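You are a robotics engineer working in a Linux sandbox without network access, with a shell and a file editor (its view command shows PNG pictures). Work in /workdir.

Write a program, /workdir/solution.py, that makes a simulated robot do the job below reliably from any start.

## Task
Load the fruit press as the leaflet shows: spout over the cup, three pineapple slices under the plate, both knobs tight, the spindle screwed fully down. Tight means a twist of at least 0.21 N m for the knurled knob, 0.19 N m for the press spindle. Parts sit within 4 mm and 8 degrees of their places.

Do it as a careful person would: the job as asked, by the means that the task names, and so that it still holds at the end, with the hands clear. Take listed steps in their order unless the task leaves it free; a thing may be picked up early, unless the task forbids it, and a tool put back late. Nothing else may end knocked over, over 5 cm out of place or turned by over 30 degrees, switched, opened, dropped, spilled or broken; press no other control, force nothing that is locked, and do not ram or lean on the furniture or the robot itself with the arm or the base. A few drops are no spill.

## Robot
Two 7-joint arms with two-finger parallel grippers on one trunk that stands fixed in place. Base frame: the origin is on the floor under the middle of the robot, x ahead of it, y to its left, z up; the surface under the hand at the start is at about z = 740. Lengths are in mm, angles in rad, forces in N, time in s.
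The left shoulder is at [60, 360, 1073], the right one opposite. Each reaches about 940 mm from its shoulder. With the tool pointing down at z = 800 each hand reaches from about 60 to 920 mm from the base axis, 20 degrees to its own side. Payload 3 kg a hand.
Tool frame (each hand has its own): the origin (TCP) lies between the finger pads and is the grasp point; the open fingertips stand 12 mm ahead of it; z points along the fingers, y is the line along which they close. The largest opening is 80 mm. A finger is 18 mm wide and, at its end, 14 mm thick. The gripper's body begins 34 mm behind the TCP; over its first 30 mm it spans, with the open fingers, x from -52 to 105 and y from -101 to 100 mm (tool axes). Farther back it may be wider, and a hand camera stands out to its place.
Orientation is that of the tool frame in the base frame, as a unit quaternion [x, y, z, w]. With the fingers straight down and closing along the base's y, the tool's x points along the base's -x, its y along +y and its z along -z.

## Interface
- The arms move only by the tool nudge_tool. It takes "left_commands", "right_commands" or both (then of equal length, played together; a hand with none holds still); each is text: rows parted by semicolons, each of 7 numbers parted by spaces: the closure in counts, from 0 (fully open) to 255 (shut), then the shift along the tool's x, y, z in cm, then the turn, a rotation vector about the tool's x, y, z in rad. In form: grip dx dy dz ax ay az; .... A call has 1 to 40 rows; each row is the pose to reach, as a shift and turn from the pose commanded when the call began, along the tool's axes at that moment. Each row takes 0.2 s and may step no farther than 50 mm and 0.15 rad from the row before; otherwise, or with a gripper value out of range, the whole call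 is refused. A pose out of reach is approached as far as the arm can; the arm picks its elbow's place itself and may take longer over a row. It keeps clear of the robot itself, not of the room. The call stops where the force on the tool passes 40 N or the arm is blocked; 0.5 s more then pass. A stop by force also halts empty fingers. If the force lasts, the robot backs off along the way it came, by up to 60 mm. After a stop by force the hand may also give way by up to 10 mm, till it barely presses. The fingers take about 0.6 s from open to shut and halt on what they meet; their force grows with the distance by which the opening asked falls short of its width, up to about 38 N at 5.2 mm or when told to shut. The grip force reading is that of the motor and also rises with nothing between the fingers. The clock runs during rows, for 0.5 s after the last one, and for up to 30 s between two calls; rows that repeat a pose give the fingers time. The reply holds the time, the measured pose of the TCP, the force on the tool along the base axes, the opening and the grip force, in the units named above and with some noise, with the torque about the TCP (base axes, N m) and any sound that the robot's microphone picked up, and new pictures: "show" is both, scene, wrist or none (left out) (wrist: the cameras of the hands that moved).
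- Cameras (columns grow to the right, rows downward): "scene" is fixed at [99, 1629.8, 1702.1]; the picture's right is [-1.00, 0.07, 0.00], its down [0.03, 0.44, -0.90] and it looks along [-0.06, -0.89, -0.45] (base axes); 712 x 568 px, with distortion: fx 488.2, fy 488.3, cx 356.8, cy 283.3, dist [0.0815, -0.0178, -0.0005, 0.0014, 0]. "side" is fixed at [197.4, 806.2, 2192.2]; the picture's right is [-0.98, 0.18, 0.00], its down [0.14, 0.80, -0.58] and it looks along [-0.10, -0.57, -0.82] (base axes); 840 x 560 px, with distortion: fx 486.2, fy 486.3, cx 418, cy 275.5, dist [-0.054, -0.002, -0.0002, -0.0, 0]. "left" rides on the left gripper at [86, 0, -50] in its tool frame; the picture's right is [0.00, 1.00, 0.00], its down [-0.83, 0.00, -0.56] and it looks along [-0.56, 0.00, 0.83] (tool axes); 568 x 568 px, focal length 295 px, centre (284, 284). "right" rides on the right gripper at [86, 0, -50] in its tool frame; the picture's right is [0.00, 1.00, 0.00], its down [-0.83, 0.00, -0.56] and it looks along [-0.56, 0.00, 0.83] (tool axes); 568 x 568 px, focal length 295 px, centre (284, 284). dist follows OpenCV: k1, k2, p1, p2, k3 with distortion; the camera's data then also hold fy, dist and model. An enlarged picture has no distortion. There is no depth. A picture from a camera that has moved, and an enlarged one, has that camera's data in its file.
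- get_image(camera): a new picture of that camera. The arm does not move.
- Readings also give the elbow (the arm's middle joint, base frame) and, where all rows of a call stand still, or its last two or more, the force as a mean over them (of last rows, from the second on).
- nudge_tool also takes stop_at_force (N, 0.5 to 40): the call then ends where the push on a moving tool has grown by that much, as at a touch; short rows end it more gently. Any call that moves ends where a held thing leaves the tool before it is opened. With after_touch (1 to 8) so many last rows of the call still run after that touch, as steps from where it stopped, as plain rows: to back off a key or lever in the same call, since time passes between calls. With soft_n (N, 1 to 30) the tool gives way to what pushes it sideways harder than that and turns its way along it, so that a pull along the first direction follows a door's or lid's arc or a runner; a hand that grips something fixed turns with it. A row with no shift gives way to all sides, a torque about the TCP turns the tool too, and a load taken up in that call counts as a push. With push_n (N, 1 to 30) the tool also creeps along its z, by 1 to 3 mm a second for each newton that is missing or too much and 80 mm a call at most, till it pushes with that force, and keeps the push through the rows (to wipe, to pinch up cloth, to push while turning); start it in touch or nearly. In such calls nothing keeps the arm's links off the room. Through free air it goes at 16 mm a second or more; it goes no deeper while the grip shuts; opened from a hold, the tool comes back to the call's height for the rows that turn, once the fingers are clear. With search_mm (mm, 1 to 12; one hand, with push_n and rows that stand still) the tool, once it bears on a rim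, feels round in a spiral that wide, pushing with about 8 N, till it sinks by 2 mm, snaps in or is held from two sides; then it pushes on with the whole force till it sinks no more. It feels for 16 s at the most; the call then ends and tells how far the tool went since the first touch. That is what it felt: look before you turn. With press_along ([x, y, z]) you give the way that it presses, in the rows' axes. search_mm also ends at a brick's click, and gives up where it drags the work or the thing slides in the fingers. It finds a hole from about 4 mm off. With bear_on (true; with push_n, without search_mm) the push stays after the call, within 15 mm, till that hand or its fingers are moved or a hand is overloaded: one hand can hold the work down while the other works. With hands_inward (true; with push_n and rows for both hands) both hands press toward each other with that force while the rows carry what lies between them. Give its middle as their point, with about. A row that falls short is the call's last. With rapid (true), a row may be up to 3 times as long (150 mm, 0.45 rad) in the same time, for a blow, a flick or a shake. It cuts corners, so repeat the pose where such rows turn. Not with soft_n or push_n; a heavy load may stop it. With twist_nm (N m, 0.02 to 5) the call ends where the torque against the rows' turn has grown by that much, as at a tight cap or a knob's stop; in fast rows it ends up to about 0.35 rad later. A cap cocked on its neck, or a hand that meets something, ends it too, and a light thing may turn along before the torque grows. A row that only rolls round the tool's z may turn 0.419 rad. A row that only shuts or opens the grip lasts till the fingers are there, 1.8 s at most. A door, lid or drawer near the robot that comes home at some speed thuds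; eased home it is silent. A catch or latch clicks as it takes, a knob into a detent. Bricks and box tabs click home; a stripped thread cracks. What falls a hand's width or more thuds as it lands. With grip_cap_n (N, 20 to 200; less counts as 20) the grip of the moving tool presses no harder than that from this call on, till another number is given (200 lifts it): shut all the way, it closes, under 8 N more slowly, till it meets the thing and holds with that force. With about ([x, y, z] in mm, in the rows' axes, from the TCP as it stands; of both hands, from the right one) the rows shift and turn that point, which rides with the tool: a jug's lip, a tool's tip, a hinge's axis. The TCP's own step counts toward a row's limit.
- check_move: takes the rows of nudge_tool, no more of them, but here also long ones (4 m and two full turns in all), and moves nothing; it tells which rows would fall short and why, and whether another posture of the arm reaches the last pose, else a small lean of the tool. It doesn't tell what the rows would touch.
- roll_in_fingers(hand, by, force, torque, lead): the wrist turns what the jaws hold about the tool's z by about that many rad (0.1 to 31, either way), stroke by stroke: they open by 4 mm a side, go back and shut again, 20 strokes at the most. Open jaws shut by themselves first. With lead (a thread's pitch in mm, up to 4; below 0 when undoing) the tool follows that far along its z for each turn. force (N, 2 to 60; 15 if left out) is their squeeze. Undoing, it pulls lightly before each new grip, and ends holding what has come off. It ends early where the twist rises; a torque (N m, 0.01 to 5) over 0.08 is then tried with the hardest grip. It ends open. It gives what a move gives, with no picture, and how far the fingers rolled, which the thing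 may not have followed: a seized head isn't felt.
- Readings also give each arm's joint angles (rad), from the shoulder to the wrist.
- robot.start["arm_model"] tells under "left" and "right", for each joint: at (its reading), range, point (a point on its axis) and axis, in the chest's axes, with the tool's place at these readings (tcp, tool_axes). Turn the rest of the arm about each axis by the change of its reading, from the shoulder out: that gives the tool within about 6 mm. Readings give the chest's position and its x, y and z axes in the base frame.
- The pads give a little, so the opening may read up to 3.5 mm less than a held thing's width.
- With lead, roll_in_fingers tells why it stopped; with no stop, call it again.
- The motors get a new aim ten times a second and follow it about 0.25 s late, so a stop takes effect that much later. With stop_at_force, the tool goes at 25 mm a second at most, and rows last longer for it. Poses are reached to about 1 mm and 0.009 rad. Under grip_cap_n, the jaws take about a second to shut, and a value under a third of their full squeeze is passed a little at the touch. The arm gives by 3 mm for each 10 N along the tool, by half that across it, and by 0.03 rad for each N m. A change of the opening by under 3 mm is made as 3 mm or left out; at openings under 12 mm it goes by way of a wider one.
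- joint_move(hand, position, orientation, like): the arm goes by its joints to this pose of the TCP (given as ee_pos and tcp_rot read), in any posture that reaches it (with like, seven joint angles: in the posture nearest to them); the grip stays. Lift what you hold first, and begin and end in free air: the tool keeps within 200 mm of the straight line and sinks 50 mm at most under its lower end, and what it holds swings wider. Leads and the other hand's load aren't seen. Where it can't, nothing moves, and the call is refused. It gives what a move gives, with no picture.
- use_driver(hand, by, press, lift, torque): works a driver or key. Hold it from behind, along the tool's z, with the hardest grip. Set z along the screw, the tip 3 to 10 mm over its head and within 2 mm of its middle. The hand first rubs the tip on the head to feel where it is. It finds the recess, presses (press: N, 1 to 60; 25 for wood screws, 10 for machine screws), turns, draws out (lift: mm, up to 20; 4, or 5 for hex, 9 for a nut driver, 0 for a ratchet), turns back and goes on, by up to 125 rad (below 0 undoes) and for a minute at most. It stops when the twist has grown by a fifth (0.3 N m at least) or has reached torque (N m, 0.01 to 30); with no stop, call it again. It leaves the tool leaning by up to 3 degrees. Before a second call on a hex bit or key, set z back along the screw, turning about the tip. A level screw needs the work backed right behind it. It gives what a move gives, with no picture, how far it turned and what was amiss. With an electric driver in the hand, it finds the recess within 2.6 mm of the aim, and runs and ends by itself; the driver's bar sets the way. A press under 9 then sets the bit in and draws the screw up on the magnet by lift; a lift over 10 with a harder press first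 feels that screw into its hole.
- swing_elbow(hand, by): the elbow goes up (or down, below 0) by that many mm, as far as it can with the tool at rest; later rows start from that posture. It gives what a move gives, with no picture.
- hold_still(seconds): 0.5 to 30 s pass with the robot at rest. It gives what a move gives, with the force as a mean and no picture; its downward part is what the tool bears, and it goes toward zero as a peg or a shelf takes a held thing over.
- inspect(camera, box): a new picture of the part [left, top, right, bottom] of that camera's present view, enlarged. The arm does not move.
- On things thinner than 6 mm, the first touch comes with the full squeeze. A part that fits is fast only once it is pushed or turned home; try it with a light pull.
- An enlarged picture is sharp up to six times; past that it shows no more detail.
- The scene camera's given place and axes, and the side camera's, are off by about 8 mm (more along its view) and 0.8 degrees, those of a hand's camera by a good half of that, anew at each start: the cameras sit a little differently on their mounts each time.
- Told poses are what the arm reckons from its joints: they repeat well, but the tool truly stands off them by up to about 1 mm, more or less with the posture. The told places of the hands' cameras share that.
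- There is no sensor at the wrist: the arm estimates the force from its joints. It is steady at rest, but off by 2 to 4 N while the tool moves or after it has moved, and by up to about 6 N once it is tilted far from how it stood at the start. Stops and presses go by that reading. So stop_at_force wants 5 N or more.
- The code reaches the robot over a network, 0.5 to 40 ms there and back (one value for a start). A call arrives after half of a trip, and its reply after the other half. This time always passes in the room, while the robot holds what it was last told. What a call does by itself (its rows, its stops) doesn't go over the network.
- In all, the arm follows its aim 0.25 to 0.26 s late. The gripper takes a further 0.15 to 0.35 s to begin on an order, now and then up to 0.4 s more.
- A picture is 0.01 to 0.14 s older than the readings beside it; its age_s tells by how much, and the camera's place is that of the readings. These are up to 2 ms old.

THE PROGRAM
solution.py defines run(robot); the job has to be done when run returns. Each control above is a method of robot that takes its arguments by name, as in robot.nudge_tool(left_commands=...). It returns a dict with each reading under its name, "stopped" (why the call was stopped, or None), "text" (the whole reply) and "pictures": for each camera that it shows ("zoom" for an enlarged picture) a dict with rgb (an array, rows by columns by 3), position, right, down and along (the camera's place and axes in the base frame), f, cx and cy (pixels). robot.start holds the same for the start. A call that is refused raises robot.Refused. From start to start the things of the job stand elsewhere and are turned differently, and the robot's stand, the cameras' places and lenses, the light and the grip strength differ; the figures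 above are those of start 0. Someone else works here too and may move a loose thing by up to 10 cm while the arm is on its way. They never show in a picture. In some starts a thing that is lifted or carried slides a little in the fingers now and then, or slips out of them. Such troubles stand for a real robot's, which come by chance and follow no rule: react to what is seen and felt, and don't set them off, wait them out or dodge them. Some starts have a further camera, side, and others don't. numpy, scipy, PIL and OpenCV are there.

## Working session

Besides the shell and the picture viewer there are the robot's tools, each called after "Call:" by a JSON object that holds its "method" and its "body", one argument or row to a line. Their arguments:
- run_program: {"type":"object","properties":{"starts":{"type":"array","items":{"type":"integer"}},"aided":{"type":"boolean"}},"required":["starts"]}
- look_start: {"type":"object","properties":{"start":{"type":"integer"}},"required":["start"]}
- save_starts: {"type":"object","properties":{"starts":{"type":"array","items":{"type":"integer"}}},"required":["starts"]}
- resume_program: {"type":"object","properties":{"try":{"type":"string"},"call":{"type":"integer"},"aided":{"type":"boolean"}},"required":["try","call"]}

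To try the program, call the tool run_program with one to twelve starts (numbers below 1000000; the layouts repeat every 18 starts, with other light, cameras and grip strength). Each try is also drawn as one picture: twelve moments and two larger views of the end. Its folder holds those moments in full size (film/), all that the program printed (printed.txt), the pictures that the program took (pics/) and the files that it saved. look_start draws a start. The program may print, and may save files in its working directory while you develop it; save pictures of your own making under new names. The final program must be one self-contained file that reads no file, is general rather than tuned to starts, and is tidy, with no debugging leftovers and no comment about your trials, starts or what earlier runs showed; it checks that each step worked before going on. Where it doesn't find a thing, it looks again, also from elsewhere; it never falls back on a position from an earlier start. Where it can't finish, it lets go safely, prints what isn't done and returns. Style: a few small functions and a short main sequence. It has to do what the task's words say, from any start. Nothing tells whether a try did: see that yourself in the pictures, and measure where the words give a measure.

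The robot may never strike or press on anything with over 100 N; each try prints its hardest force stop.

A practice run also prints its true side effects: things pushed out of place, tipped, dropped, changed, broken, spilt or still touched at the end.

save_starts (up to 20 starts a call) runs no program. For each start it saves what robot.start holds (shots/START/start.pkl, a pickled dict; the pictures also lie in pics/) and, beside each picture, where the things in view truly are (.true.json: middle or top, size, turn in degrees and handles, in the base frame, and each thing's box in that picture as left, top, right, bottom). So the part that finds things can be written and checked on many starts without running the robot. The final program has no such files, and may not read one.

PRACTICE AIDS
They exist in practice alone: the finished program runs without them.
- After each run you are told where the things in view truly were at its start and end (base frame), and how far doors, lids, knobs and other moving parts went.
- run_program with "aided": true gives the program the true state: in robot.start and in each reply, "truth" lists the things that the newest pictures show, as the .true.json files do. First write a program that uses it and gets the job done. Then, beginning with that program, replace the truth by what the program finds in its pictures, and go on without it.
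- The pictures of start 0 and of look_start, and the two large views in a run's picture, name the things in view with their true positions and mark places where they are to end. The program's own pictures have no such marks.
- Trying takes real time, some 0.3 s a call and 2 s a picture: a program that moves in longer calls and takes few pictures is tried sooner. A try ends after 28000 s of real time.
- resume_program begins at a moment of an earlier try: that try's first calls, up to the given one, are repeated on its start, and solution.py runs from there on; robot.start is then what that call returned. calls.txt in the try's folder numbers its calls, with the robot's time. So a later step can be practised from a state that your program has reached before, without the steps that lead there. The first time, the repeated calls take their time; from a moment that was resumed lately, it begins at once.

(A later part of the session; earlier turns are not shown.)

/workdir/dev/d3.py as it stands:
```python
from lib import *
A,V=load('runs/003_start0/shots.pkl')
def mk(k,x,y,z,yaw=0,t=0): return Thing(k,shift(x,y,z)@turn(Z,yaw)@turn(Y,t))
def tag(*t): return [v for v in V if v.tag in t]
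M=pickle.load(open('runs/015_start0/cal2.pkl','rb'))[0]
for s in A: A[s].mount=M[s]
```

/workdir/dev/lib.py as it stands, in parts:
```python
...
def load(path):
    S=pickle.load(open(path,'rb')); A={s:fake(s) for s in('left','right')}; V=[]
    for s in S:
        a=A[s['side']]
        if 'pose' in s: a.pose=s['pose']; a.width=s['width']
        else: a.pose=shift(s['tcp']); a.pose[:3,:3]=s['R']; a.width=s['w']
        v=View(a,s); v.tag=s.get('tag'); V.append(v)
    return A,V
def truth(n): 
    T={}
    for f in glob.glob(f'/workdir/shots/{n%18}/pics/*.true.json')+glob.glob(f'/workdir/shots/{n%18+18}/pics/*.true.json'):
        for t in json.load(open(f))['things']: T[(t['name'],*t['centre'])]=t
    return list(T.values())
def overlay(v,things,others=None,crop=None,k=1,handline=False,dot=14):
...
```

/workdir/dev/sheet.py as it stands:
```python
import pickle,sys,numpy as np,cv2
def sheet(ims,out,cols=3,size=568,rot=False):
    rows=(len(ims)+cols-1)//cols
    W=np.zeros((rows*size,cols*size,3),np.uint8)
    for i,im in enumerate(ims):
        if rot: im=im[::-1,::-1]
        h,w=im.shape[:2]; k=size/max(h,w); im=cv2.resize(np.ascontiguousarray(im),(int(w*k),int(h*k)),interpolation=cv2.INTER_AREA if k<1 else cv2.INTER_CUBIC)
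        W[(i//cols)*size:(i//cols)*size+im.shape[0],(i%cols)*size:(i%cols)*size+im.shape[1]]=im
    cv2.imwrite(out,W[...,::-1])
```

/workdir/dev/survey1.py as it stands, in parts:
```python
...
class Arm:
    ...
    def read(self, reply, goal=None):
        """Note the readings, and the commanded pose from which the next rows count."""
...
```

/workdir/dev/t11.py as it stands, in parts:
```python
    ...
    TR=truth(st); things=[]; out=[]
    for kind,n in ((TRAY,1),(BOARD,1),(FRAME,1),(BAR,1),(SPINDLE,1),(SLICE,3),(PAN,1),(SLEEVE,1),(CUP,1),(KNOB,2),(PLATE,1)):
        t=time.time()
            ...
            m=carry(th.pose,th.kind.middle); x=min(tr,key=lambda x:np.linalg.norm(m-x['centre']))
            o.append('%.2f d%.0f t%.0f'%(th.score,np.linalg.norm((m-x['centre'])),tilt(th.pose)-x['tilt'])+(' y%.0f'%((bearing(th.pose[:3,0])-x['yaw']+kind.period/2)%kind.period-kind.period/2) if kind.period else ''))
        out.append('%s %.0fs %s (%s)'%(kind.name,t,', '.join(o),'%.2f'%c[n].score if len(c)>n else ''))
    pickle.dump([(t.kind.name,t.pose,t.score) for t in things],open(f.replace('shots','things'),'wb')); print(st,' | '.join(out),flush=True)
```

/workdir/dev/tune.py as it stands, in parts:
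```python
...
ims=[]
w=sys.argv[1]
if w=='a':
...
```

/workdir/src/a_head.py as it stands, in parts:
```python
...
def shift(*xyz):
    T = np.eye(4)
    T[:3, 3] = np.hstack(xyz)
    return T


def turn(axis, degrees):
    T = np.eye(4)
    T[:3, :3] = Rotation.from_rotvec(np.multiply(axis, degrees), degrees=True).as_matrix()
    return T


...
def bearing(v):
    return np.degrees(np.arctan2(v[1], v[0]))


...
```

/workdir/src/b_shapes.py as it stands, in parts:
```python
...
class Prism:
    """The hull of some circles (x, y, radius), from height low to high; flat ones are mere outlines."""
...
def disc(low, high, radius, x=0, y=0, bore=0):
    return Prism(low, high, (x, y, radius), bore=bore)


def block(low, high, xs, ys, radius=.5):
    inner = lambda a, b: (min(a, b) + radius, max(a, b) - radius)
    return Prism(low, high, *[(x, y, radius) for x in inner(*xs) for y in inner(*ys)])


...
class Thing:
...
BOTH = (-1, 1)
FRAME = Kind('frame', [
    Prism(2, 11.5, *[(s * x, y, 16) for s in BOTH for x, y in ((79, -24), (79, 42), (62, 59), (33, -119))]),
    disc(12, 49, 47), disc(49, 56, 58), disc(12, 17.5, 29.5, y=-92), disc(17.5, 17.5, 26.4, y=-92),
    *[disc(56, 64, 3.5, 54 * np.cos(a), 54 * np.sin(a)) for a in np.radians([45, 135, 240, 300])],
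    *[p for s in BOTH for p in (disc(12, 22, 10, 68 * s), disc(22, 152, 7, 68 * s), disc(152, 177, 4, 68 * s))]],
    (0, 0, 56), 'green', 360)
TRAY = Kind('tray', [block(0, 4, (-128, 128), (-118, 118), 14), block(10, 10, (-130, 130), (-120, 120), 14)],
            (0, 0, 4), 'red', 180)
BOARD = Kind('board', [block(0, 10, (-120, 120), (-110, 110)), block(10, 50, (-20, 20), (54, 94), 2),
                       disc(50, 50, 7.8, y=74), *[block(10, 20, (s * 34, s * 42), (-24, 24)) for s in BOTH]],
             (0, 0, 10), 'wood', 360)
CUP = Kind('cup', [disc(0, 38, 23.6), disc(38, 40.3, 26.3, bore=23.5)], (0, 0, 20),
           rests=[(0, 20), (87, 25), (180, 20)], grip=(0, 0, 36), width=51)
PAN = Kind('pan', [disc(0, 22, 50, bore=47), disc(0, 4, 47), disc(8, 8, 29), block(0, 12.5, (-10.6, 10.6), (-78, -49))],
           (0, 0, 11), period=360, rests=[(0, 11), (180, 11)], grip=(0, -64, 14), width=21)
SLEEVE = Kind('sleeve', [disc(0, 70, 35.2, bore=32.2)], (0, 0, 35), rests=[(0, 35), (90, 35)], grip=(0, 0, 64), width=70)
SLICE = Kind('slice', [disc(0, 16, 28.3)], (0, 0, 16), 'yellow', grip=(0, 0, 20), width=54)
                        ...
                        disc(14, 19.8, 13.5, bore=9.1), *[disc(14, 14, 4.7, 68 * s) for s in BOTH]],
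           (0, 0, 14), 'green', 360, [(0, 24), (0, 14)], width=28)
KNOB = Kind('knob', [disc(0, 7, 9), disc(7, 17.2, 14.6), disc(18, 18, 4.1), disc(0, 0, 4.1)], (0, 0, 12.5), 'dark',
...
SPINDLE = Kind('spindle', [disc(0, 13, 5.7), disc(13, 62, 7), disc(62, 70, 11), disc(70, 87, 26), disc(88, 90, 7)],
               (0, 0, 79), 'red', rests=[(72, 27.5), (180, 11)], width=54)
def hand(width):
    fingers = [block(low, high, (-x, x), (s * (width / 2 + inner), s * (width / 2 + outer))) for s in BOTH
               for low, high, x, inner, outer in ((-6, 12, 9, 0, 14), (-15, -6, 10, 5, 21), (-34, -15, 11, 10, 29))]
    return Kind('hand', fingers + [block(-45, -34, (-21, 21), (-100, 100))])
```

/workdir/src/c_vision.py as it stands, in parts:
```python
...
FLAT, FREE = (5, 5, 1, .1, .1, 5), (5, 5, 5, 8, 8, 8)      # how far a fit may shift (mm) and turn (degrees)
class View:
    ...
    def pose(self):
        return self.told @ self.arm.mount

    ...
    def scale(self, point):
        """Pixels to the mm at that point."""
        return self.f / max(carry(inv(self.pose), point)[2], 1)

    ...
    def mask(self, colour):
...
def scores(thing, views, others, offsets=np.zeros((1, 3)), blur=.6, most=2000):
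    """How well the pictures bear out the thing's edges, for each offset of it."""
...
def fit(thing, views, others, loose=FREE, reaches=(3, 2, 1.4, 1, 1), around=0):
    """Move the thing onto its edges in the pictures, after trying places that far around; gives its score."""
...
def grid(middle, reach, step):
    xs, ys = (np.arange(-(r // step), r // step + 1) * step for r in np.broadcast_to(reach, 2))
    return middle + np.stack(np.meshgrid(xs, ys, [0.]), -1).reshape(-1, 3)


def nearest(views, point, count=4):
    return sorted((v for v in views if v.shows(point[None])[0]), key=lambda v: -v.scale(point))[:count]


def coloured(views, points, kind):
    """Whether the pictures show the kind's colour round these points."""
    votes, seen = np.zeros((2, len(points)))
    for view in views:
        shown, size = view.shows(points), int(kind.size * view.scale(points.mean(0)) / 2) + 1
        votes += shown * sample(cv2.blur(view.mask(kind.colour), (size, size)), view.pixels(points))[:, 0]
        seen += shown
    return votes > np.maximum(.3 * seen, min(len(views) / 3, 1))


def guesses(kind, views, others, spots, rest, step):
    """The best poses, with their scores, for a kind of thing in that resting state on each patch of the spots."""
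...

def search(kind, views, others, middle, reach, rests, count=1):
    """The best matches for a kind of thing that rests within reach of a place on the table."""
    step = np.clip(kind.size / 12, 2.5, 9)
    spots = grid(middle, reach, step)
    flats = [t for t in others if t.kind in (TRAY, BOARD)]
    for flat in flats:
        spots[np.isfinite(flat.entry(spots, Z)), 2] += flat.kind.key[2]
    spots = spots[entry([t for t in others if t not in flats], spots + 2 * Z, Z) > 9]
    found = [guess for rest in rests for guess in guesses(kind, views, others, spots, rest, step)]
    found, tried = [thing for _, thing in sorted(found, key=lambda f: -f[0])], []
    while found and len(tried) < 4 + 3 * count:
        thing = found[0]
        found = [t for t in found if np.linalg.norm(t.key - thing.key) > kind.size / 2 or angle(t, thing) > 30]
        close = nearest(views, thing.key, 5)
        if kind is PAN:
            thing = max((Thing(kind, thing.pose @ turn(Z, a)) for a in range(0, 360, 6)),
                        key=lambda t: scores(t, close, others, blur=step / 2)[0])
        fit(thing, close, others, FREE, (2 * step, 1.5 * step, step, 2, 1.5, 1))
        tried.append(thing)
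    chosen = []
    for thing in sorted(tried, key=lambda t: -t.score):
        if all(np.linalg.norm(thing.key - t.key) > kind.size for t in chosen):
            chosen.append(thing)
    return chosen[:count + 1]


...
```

View /workdir/pics/o.png

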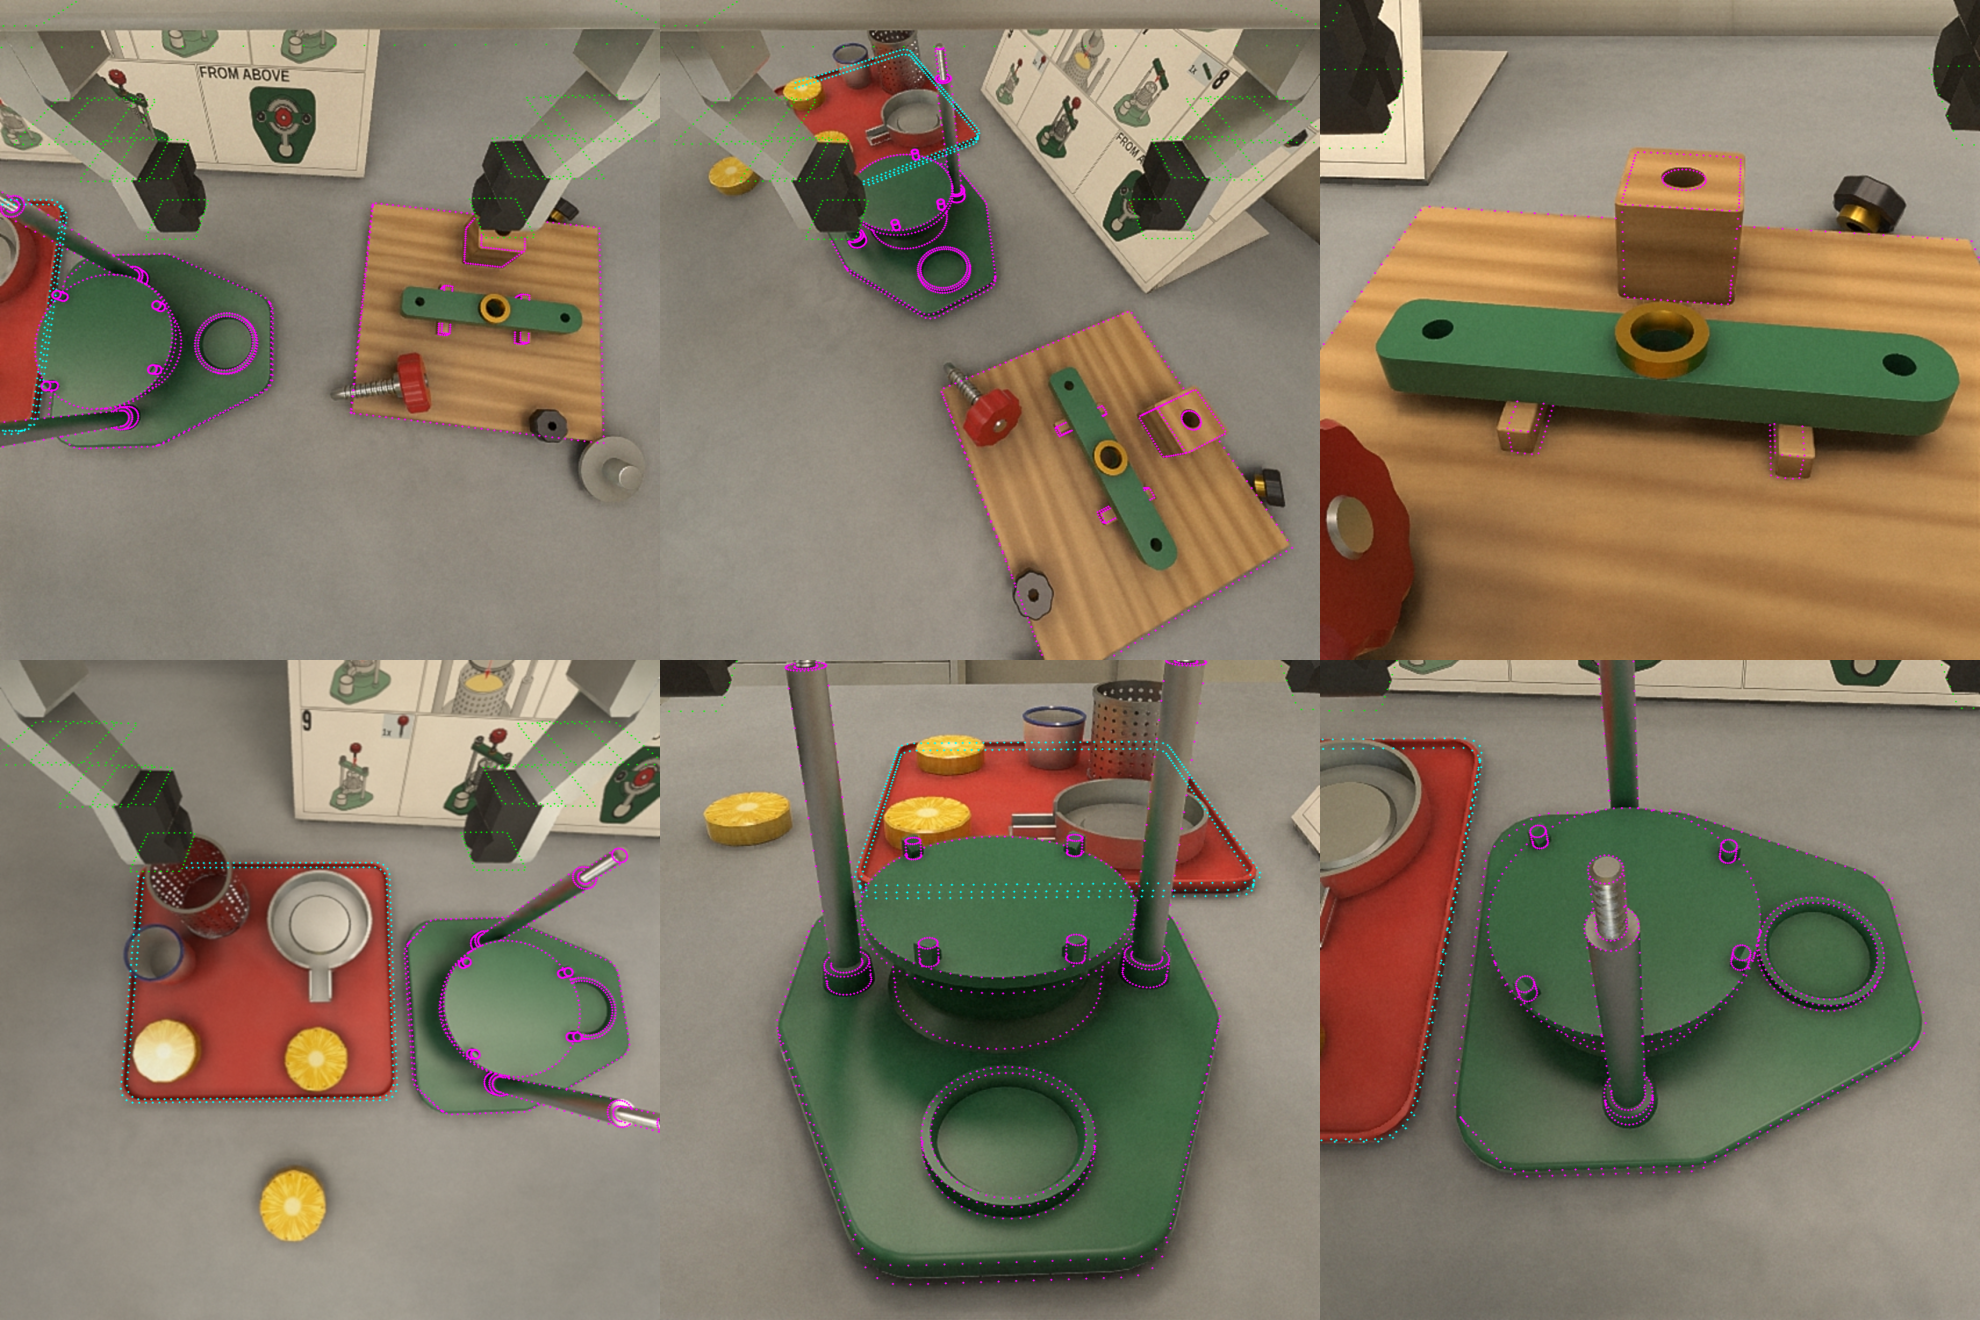

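```bash
cd /workdir && python3 - <<'E'
s=open('src/b_shapes.py').read()
s=s.replace("block(10, 50, (-20, 20), (54, 94), 2)","block(10, 50, (-21, 21), (53, 95), 2)").replace("(s * 34, s * 42), (-24, 24)","(s * 35, s * 45), (-24, 24)")
s=s.replace("(0, 0, 14), 'green', 360, [(0, 24), (0, 14)], width=28)","(36, 0, 14), 'green', 360, [(0, 24), (0, 14)], (0, 0, 14), 28)")
s=s.replace("(-34, -15, 11, 10, 29)","(-34, -15, 11, 12, 31)").replace("[block(-45, -34, (-21, 21), (-100, 100))]","[block(-45, -34, (-21, 21), (-100, 100))]")
open('src/b_shapes.py','w').write(s)
s=open('src/c_vision.py').read()
i=s.index("        if kind is PAN:\n"); j=s.index("        tried.append(thing)")
s=s[:i]+'''        home_in(thing, close, others, step, range(0, 360, 10) if kind is PAN else (-5, 0, 5))
        fit(thing, close, others, FREE, (4, 3, 2, 2, 1.5, 1))
'''+s[j:]
i=s.index("def search(")
s=s[:i]+'''def home_in(thing, views, others, step, turns):
    """Shift and turn a rough guess on the table, in ever finer steps, to where it scores best."""
    for level in (1, 2, 4):
        offsets = grid(np.zeros(3), step / level, step / level / 2)
        poses = [shift(thing.key) @ turn(Z, a) @ shift(-thing.key) @ thing.pose for a in turns]
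        values = np.array([scores(Thing(thing.kind, T), views, others, offsets, max(step / level / 2, 1), 150) for T in poses])
        best, offset = np.unravel_index(values.argmax(), values.shape)
        thing.pose, turns = shift(offsets[offset]) @ poses[best], np.array([-2.5, 0, 2.5]) / level


'''+s[i:]
open('src/c_vision.py','w').write(s)
E
cd dev; sed -i 's/^w=sys.argv\[1\]/w=sys.argv[1]\nif w=="f":\n    ims+=tune(lambda a,b,c,d,e,f,g,h,i,j,k,l,m,n,o,p,q,r,t,u,v:Kind("frame",[Prism(a,b,*[(s*x,y,rr) for s in BOTH for x,y,rr in ((c,d,4),(e,f,v),(g,h,v),(i,j,v))]),disc(12,k,l),disc(k,m,n),disc(12,o,p,y=-92),disc(o,o,q,y=-92),*[z for s in BOTH for z in (disc(12,r,10,68*s),disc(r,t,7,68*s),disc(t,u,4,68*s))]],key=(0,0,56)),[2,11.5,91,-27,79,42,62,59,33,-119,49,47,56,58,17.5,29.5,26.4,22,152,177,16],[(P(672.6,-6.2,740,yaw=1.3),tag("framez")+tag("frame")[2:5])])\n    sheet(ims[:6],"pics\/of.png",cols=3,size=640,rot=True); sys.exit()/' tune.py
export OMP_NUM_THREADS=1 OPENBLAS_NUM_THREADS=1; timeout 560 python3 tune.py f & timeout 560 python3 t11.py 4 7; wait
```

```text
frame [  -0.8   10.6   90.4  -29.    78.2   44.6   65.1   58.6   34.  -117.5   50.9   47.2   55.3   58.    17.6   29.5   26.4   23.1  151.6  175.9   16.2] 0.63 [[0.1, 0.0, -0.1], [-0.3, 0.2, 0.2], [-0.1, 0.2, 0.3]] [672.79  -5.73 740.43]
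0 tray 2s 0.83 d2 t0 y-0 () | board 2s 0.37 d149 t1 y179 (0.16) | frame 4s 0.60 d1 t0 y0 () | crossbar 2s 0.58 d9 t3 y0 (0.21) | spindle 3s 0.21 d362 t5 (0.21) | slice 2s 0.91 d1 t2, 0.91 d1 t2, 0.90 d0 t1 (0.31) | pan 3s 0.77 d2 t0 y0 (0.22) | sleeve 1s 0.70 d2 t1 (0.21) | cup 2s 0.81 d1 t1 (0.41) | knob 5s 0.70 d165 t3, 0.46 d10 t5 (0.44) | plate 8s 0.69 d0 t0 (0.43)
7 tray 2s 0.79 d1 t1 y-0 () | board 2s 0.31 d100 t0 y-87 (0.17) | frame 2s 0.58 d1 t0 y-0 (0.08) | crossbar 2s 0.82 d1 t1 y180 (0.23) | spindle 3s 0.32 d6 t5 (0.16) | slice 2s 0.92 d1 t2, 0.92 d1 t2, 0.90 d1 t1 (0.07) | pan 3s 0.73 d0 t1 y-0 (0.26) | sleeve 2s 0.82 d1 t1 (0.20) | cup 3s 0.88 d1 t1 (0.39) | knob 6s 0.81 d1 t1, 0.72 d1 t3 () | plate 7s 0.80 d1 t2 (0.52)
```

View /workdir/pics/of.png

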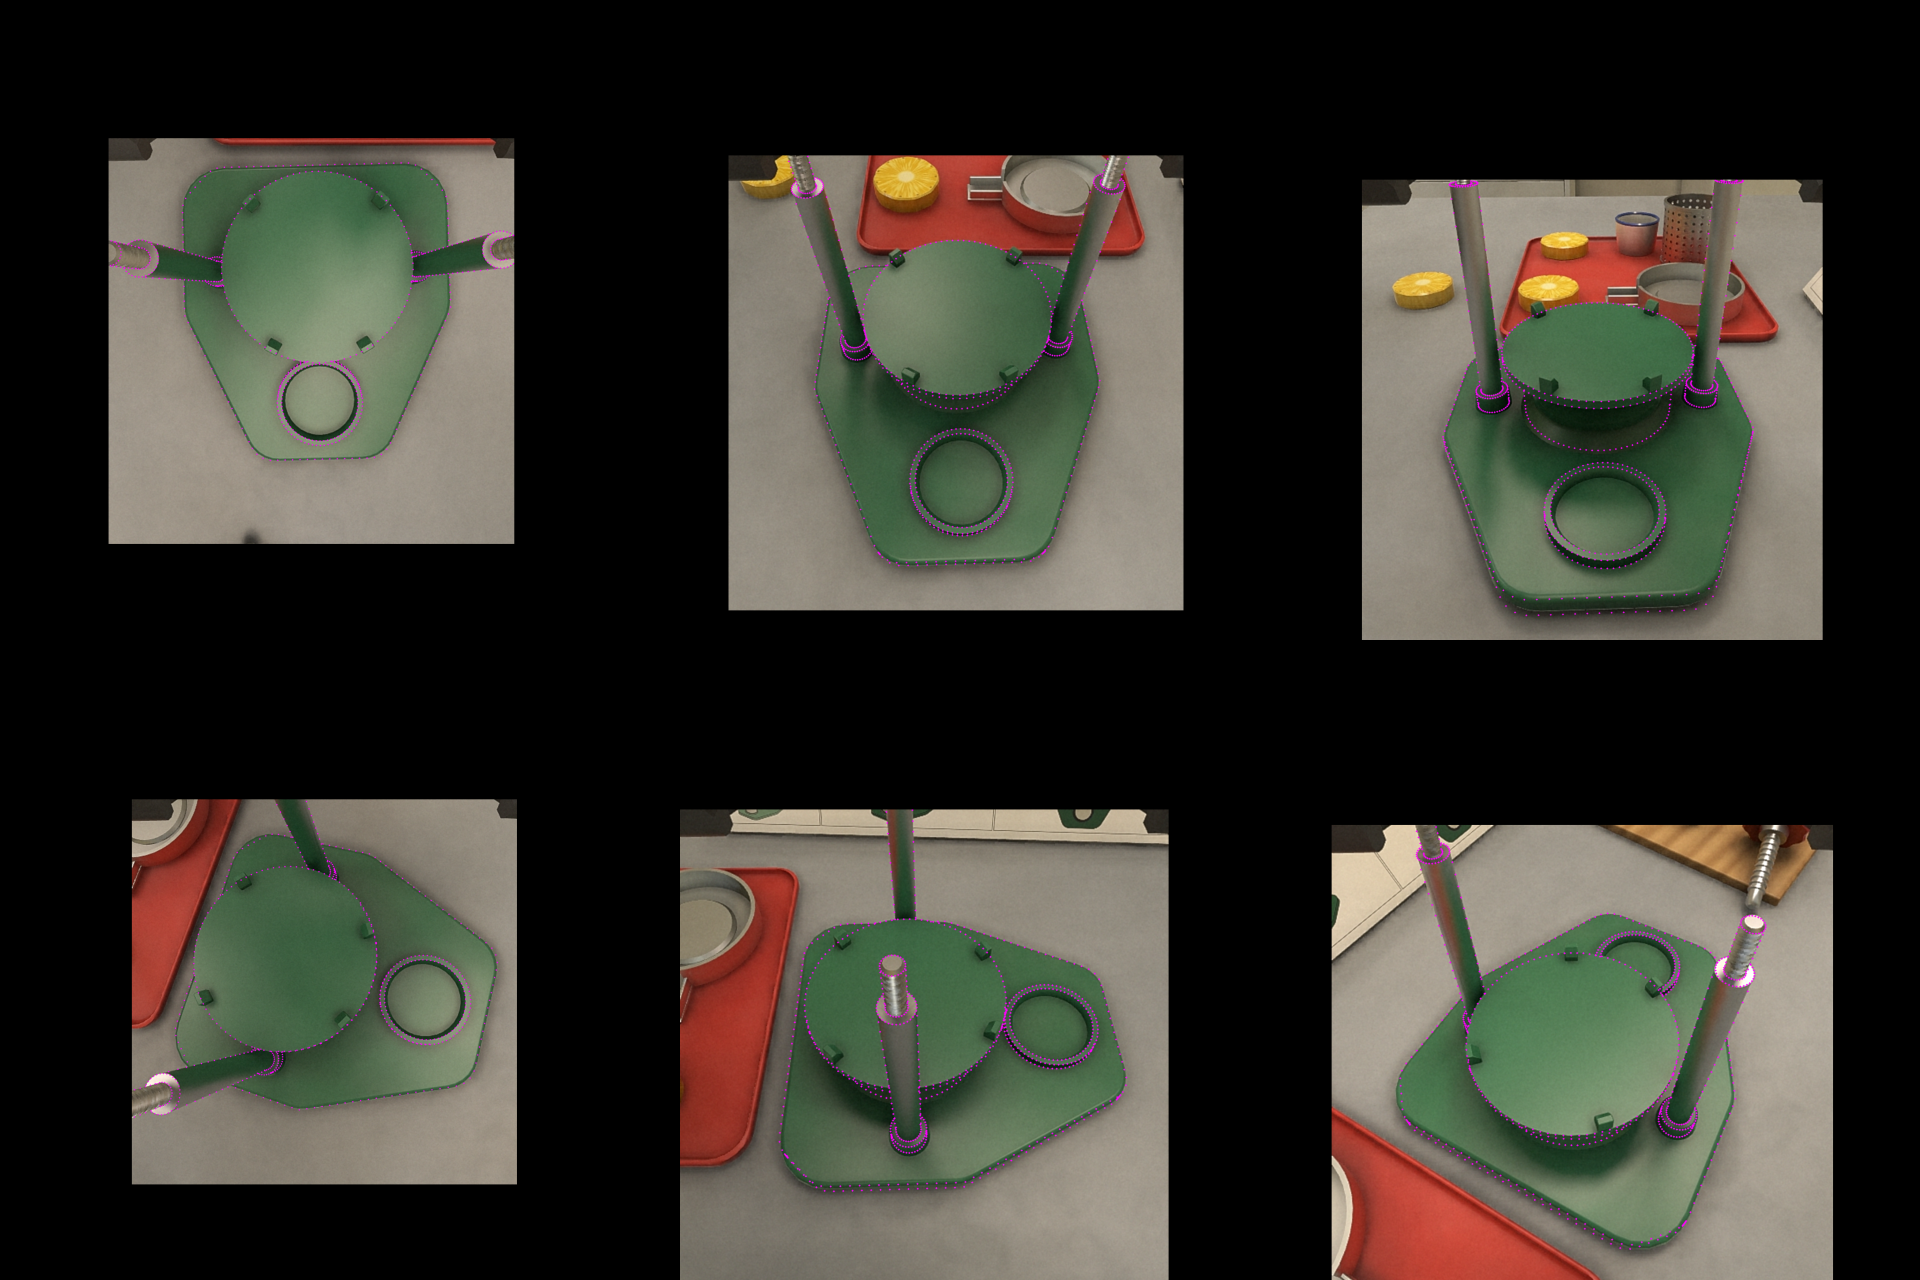

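```bash
cd /workdir && python3 - <<'E'
s=open('src/b_shapes.py').read()
i=s.index("    Prism(2, 11.5"); j=s.index("    *[disc(56, 64")
s=s[:i]+'''    Prism(0, 11, *[(s * x, y, r) for s in BOTH for x, y, r in ((90.5, -29, 4), (78.3, 44.6, 16), (65, 58.5, 16), (34, -118, 16))]),
    disc(12, 51, 47), disc(51, 55.7, 58), disc(12, 17.7, 29.5, y=-92), disc(17.7, 17.7, 26.4, y=-92),
'''+s[j:]
s=s.replace("disc(12, 22, 10, 68 * s), disc(22, 152, 7, 68 * s), disc(152, 177, 4, 68 * s)","disc(12, 23, 10, 68 * s), disc(23, 152, 7, 68 * s), disc(152, 176.5, 4, 68 * s)")
open('src/b_shapes.py','w').write(s)
s=open('src/c_vision.py').read()
s=s.replace("int(kind.size * view.scale(points.mean(0)) / 2) + 1","int(min(kind.size, 50) * view.f / (view.pose[2, 3] - points[0, 2]) / 2) + 1")
open('src/c_vision.py','w').write(s)
E
cd dev; cat > t13.py <<'E'
from lib import *
ims=[]
for f,i in(('runs/015_start0/',9),('runs/015_start7/',8),('runs/014_start5/',7),('runs/015_start9/',9)):
    A,V=load(f+'shots.pkl'); v=V[i]; o=np.zeros_like(v.rgb)
    for c,col in(('wood',(160,100,30)),('red',(255,0,0)),('green',(0,200,0)),('yellow',(255,255,0)),('dark',(0,0,255))): o[v.mask(c)>0]=col
    ims+=[v.rgb,o]
sheet(ims,'pics/o.png',cols=4,size=450,rot=True)
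E
python3 t13.py; export OMP_NUM_THREADS=1 OPENBLAS_NUM_THREADS=1; timeout 560 python3 t11.py 4 14 & timeout 560 python3 t11.py 11 14; wait
```

```text
0 tray 2s 0.83 d2 t0 y-0 () | board 2s 0.28 d14 t0 y-93 () | frame 4s 0.61 d1 t0 y0 (0.11) | crossbar 2s 0.83 d1 t1 y0 (0.21) | spindle 3s 0.22 d362 t5 (0.21) | slice 2s 0.91 d1 t2, 0.91 d1 t2, 0.90 d0 t1 (0.15) | pan 3s 0.77 d2 t0 y0 (0.20) | sleeve 1s 0.70 d2 t1 (0.21) | cup 2s 0.81 d1 t1 (0.33) | knob 4s 0.69 d1 t3, 0.43 d1 t1 (0.39) | plate 7s 0.69 d0 t0 (0.29)
7 tray 2s 0.79 d1 t1 y-0 (0.08) | board 2s 0.24 d15 t1 y-94 () | frame 4s 0.60 d1 t0 y-0 (0.09) | crossbar 2s 0.81 d1 t1 y180 (0.27) | spindle 3s 0.41 d4 t7 (0.16) | slice 2s 0.92 d1 t2, 0.92 d1 t2, 0.90 d1 t1 (0.14) | pan 3s 0.73 d0 t1 y-0 (0.26) | sleeve 2s 0.82 d1 t1 (0.20) | cup 2s 0.88 d1 t1 (0.32) | knob 6s 0.82 d1 t1, 0.72 d1 t3 () | plate 8s 0.78 d1 t1 (0.28)
```

View /workdir/pics/o.png

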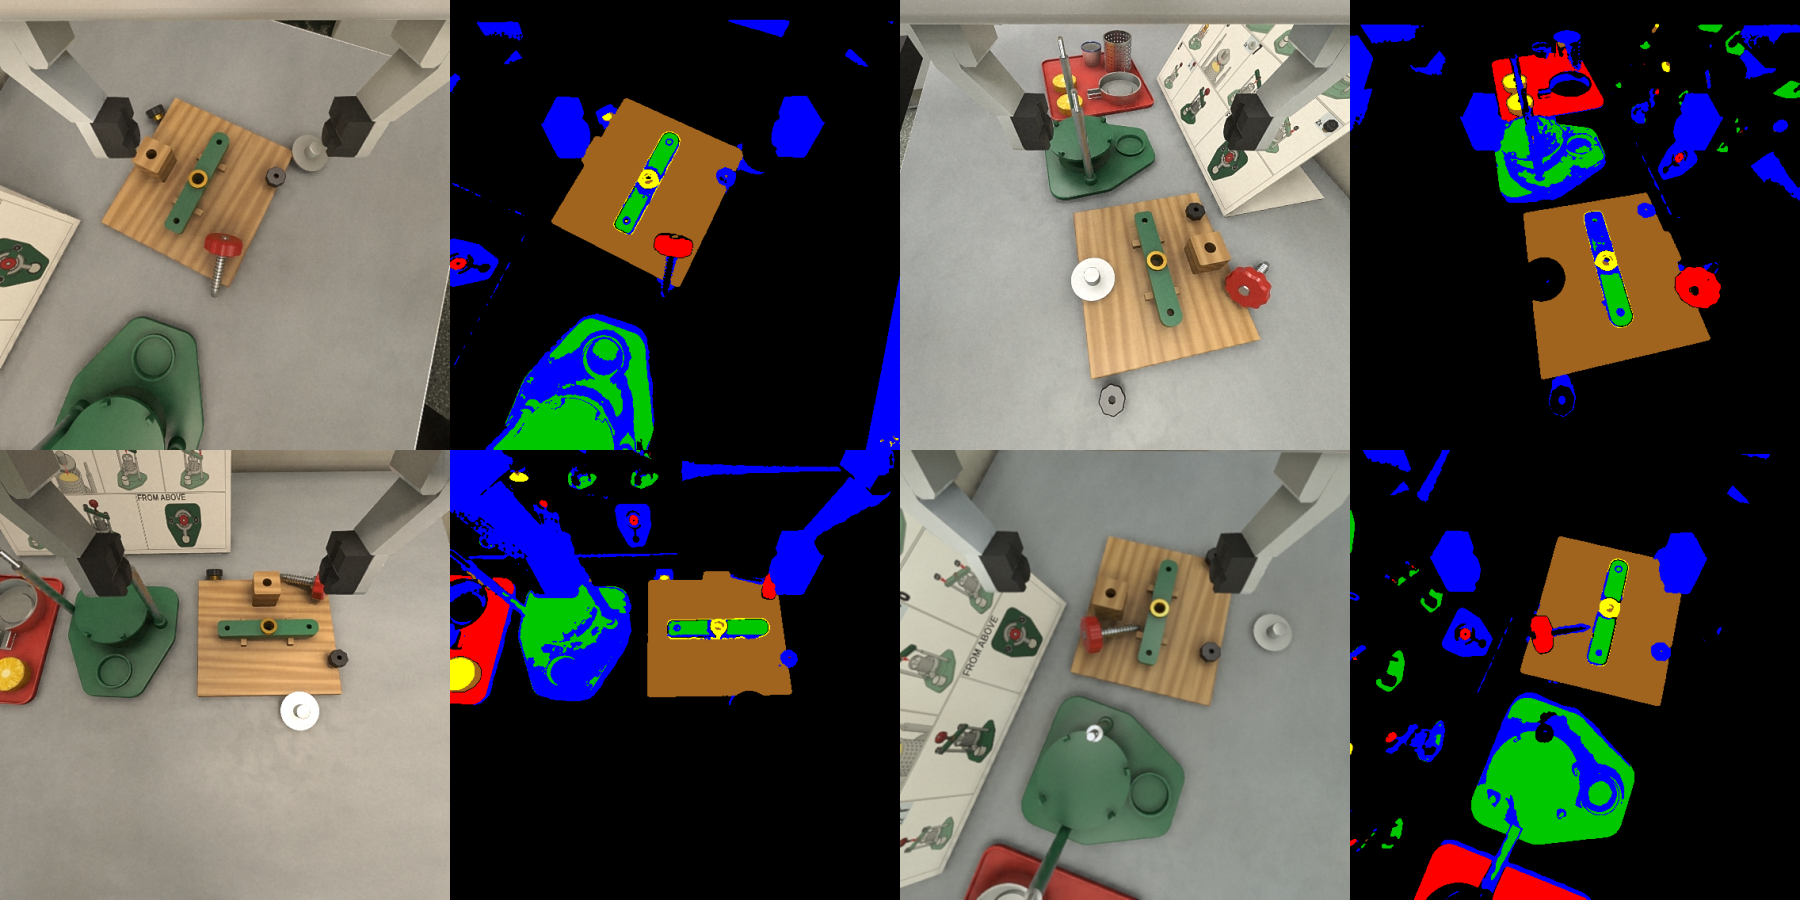

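```bash
cd /workdir && python3 - <<'E'
s=open('src/b_shapes.py').read()
s=s.replace("(0, 0, 10), 'wood', 360)","(0, -60, 10), 'wood', 360)")
open('src/b_shapes.py','w').write(s)
s=open('src/c_vision.py').read()
s=s.replace("flats = [t for t in others if t.kind in (TRAY, BOARD)]","flats = [t for t in others if t.kind in (TRAY, BOARD) and (t.kind.colour != kind.colour or len(rests) > 1)]")
open('src/c_vision.py','w').write(s)
s=open('dev/t11.py').read()
s=s.replace("(SPINDLE,1),(SLICE,3),(PAN,1),(SLEEVE,1),(CUP,1),","(SLICE,3),(PAN,1),(SLEEVE,1),(CUP,1),(SPINDLE,1),")
s=s.replace("'%s %.0fs %s (%s)'%(kind.name,t,","'%s %s (%s)'%(kind.name[:3],").replace("o.append('%.2f d%.0f","o.append('%.2f d%.0f")
open('dev/t11.py','w').write(s)
E
cd dev; export OMP_NUM_THREADS=1 OPENBLAS_NUM_THREADS=1; timeout 560 python3 t11.py 0 2 & timeout 560 python3 t11.py 1 2; wait
```

```text
14 tra 0.80 d3 t1 y-0 (0.22) | boa 0.34 d12 t0 y-90 () | fra 0.64 d1 t0 y-0 (0.06) | cro 0.83 d1 t0 y-180 (0.33) | sli 0.91 d1 t2, 0.91 d1 t0, 0.89 d0 t1 (0.30) | pan 0.76 d1 t0 y-0 (0.20) | sle 0.80 d1 t0 (0.28) | cup 0.83 d1 t2 (0.33) | spi 0.33 d2 t2 (0.17) | kno 0.85 d1 t3, 0.83 d2 t-1 () | pla 0.83 d1 t1 (0.38)
1 tra 0.78 d1 t0 y1 (0.14) | boa 0.56 d2 t0 y0 () | fra 0.62 d1 t0 y-0 () | cro 0.84 d1 t1 y0 (0.28) | sli 0.91 d0 t1, 0.91 d0 t2, 0.90 d0 t1 (0.20) | pan 0.70 d1 t0 y0 (0.19) | sle 0.81 d1 t0 (0.21) | cup 0.88 d0 t1 (0.36) | spi 0.45 d4 t5 (0.27) | kno 0.74 d0 t4, 0.72 d0 t3 () | pla 0.75 d1 t1 (0.54)
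5 tra 0.80 d2 t0 y-0 () | boa 0.56 d1 t0 y-0 () | fra 0.61 d1 t0 y0 (0.07) | cro 0.87 d1 t1 y-0 (0.35) | sli 0.90 d2 t2, 0.90 d1 t2, 0.87 d1 t1 (0.26) | pan 0.75 d1 t0 y-0 (0.19) | sle 0.78 d1 t0 (0.21) | cup 0.87 d1 t1 (0.43) | spi 0.40 d2 t-1 (0.29) | kno 0.79 d1 t4, 0.52 d1 t0 () | pla 0.76 d1 t1 (0.36)
2 tra 0.83 d1 t1 y-0 (0.15) | boa 0.59 d1 t0 y-0 (0.14) | fra 0.63 d1 t0 y-0 (0.10) | cro 0.85 d0 t1 y-0 () | sli 0.93 d1 t2, 0.92 d0 t2, 0.88 d1 t1 (0.39) | pan 0.78 d1 t1 y0 (0.25) | sle 0.81 d0 t0 (0.29) | cup 0.77 d1 t0 (0.40) | spi 0.39 d6 t-6 (0.21) | kno 0.81 d1 t3, 0.42 d603 t87 (0.40) | pla 0.80 d2 t0 (0.56)
0 tra 0.83 d2 t0 y-0 () | boa 0.27 d14 t0 y-93 (0.09) | fra 0.61 d1 t0 y0 (0.11) | cro 0.83 d1 t1 y0 (0.21) | sli 0.91 d1 t2, 0.91 d1 t2, 0.90 d0 t1 (0.15) | pan 0.77 d2 t0 y0 (0.20) | sle 0.70 d2 t1 (0.21) | cup 0.81 d1 t1 (0.33) | spi 0.38 d2 t1 (0.21) | kno 0.68 d1 t3, 0.43 d1 t0 (0.39) | pla 0.69 d0 t0 (0.29)
12 tra 0.83 d3 t0 y-0 (0.21) | boa 0.53 d2 t0 y0 () | fra 0.60 d1 t0 y-0 (0.09) | cro 0.83 d1 t1 y-0 (0.21) | sli 0.91 d0 t1, 0.90 d0 t1, 0.87 d1 t2 (0.30) | pan 0.76 d0 t0 y0 (0.26) | sle 0.80 d1 t0 (0.21) | cup 0.88 d1 t1 (0.29) | spi 0.30 d391 t-1 (0.22) | kno 0.72 d1 t-5, 0.72 d2 t5 () | pla 0.86 d2 t0 (0.31)
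13 tra 0.82 d1 t1 y-0 () | boa 0.56 d2 t0 y-0 (0.14) | fra 0.63 d1 t0 y-0 (0.12) | cro 0.87 d1 t1 y-0 (0.34) | sli 0.93 d0 t2, 0.91 d0 t1, 0.89 d1 t0 (0.31) | pan 0.76 d1 t0 y-0 (0.25) | sle 0.75 d0 t0 (0.23) | cup 0.84 d1 t1 (0.41) | spi 0.28 d23 t-8 (0.25) | kno 0.85 d1 t5, 0.61 d1 t-3 () | pla 0.86 d1 t0 (0.43)
16 tra 0.88 d2 t0 y-0 (0.21) | boa 0.34 d13 t0 y-92 () | fra 0.60 d2 t0 y0 (0.08) | cro 0.83 d1 t1 y180 (0.14) | sli 0.91 d0 t2, 0.91 d1 t0, 0.90 d1 t1 (0.30) | pan 0.72 d0 t1 y0 (0.19) | sle 0.78 d0 t0 (0.17) | cup 0.73 d0 t1 (0.41) | spi 0.58 d1 t-1 (0.21) | kno 0.82 d1 t3, 0.78 d0 t3 (0.44) | pla 0.71 d1 t0 (0.34)
3 tra 0.84 d3 t0 y0 (0.33) | boa 0.58 d2 t0 y0 () | fra 0.63 d1 t0 y-0 (0.08) | cro 0.85 d1 t0 y0 (0.23) | sli 0.93 d1 t2, 0.92 d1 t1, 0.89 d0 t2 (0.27) | pan 0.75 d0 t0 y-0 (0.22) | sle 0.78 d1 t0 (0.28) | cup 0.76 d1 t1 (0.36) | spi 0.29 d2 t1 (0.22) | kno 0.84 d1 t4, 0.83 d1 t3 () | pla 0.83 d1 t0 (0.48)
4 tra 0.87 d3 t1 y0 () | boa 0.57 d1 t0 y-0 () | fra 0.62 d1 t0 y-0 (0.11) | cro 0.86 d0 t1 y-0 (0.29) | sli 0.91 d0 t2, 0.91 d0 t1, 0.90 d0 t2 (0.31) | pan 0.79 d0 t0 y0 (0.27) | sle 0.77 d1 t0 (0.22) | cup 0.81 d0 t0 (0.42) | spi 0.46 d2 t0 (0.31) | kno 0.79 d1 t6, 0.54 d0 t-1 (0.23) | pla 0.72 d1 t0 (0.46)
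6 tra 0.89 d2 t1 y-0 (0.25) | boa 0.26 d36 t1 y-97 (0.21) | fra 0.58 d1 t0 y0 () | cro 0.85 d0 t0 y-0 (0.27) | sli 0.93 d1 t2, 0.92 d1 t0, 0.90 d0 t2 (0.26) | pan 0.70 d1 t1 y-0 (0.25) | sle 0.71 d0 t1 (0.20) | cup 0.80 d1 t0 (0.44) | spi 0.50 d6 t6 (0.21) | kno 0.84 d1 t3, 0.75 d1 t-3 (0.44) | pla 0.82 d1 t1 (0.57)
7 tra 0.79 d1 t1 y-0 (0.08) | boa 0.33 d13 t0 y-93 () | fra 0.60 d1 t0 y-0 (0.09) | cro 0.81 d1 t1 y180 (0.27) | sli 0.92 d1 t2, 0.92 d1 t2, 0.90 d1 t1 (0.26) | pan 0.73 d0 t1 y-0 (0.26) | sle 0.82 d1 t1 (0.21) | cup 0.88 d1 t1 (0.35) | spi 0.41 d4 t7 (0.23) | kno 0.82 d1 t2, 0.72 d1 t3 () | pla 0.80 d1 t1 (0.27)
8 tra 0.88 d1 t0 y0 (0.19) | boa 0.33 d13 t1 y-92 () | fra 0.59 d2 t0 y0 (0.08) | cro 0.82 d2 t0 y-0 (0.32) | sli 0.91 d1 t1, 0.91 d1 t1, 0.90 d1 t1 (0.27) | pan 0.76 d1 t0 y0 (0.21) | sle 0.75 d0 t0 (0.20) | cup 0.83 d1 t1 (0.33) | spi 0.35 d1 t2 (0.20) | kno 0.74 d2 t-4, 0.71 d3 t4 (0.35) | pla 0.69 d2 t0 (0.28)
9 tra 0.82 d3 t0 y-0 () | boa 0.35 d9 t0 y-90 () | fra 0.63 d1 t0 y0 (0.09) | cro 0.83 d1 t1 y-180 (0.31) | sli 0.92 d1 t2, 0.92 d1 t2, 0.90 d1 t1 (0.30) | pan 0.77 d2 t0 y-0 (0.32) | sle 0.81 d1 t1 (0.28) | cup 0.80 d1 t1 (0.38) | spi 0.31 d3 t0 (0.25) | kno 0.83 d1 t5, 0.57 d9 t44 () | pla 0.75 d0 t1 (0.31)
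```

```bash
cd /workdir/dev && cat >> lib.py <<'E'
KINDS={k.name:k for k in (FRAME,TRAY,BOARD,CUP,PAN,SLEEVE,SLICE,PLATE,BAR,KNOB,SPINDLE)}
def survey_set(st):
    f=glob.glob(f'/workdir/runs/01[45]_start{st}/shots.pkl')[0]
    A,V=load(f); M,pts=pickle.load(open(f.replace('shots','cal2'),'rb'))
    for s in A: A[s].mount=M[s]
    th=[Thing(KINDS[n],p) for n,p,s in pickle.load(open(f.replace('shots','things'),'rb'))]
    return V,th,pts
def tru(st,name): return [t for t in truth(st) if name in t['name'] and 'leaflet' not in t['name']]
E
cat > t14.py <<'E'
from lib import *
ims=[]
for st in (0,7):
    V,th,_=survey_set(st); t=tru(st,'board')[0]; b=Thing(BOARD,shift(*t['centre'][:2],740)@turn(Z,t['yaw']))
    print(st,'true board',fit(b,nearest(V,b.key,5),[]),b.key,t['yaw'])
    spots=grid(np.array([610,-50,740.]),(280,650),9)
    g=sorted(guesses(BOARD,V,[],spots,(0,10),9),key=lambda f:-f[0])[:8]
    print([(round(s,2),*t.key[:2].round().tolist(),round(bearing(t.pose[:3,0]))) for s,t in g])
    bar=th[3]; o=Thing(BAR,bar.pose@turn(Z,180)); vs=nearest(V,bar.key,5); print(fit(bar,vs,[]),fit(o,vs,[]))
for st,name in ((12,'spindle'),(13,'spindle'),(2,'knob'),(9,'knob')):
    V,th,_=survey_set(st)
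    for t in tru(st,name):
        if name=='knob' and min(np.linalg.norm(x.key-t['centre']) for x in th if x.kind is KNOB)<6: continue
        c=np.array(t['centre']); print(st,t['centre'],t['tilt'])
        ims+=[overlay(v,th[1:],k=4,crop=(c,70 if name=='spindle' else 40),dot=14) for v in nearest(V,c,5)]
sheet(ims,'pics/o.png',cols=5,size=380,rot=True)
E
python3 t14.py
```

```text
0 true board 0.5190362827292778 [ 643.69 -343.21  749.87] -97.0
[(np.float64(0.41), 709.0, -284.0, 170), (np.float64(0.38), 709.0, -275.0, 180), (np.float64(0.38), 655.0, -257.0, 160), (np.float64(0.38), 727.0, -275.0, 170), (np.float64(0.35), 691.0, -392.0, -10), (np.float64(0.32), 628.0, -401.0, 0), (np.float64(0.3), 736.0, -284.0, 160), (np.float64(0.29), 664.0, -419.0, -20)]
0.8427743479764244 0.8221294000224134
7 true board 0.5383749830062335 [ 603.79 -400.31  748.87] -93.0
[(np.float64(0.44), 673.0, -329.0, 180), (np.float64(0.38), 682.0, -329.0, 170), (np.float64(0.33), 673.0, -293.0, -150), (np.float64(0.32), 682.0, -284.0, -170), (np.float64(0.31), 754.0, -338.0, 180), (np.float64(0.3), 646.0, -473.0, -10), (np.float64(0.29), 610.0, -311.0, 160), (np.float64(0.28), 718.0, -347.0, -160)]
0.8234760966054208 0.8412161716597452
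12 [661.0, -236.0, 767.0] 72
12 [661.0, -235.0, 767.0] 72
13 [715.0, -205.0, 762.0] 80
2 [738.0, -493.0, 754.0] 90
```

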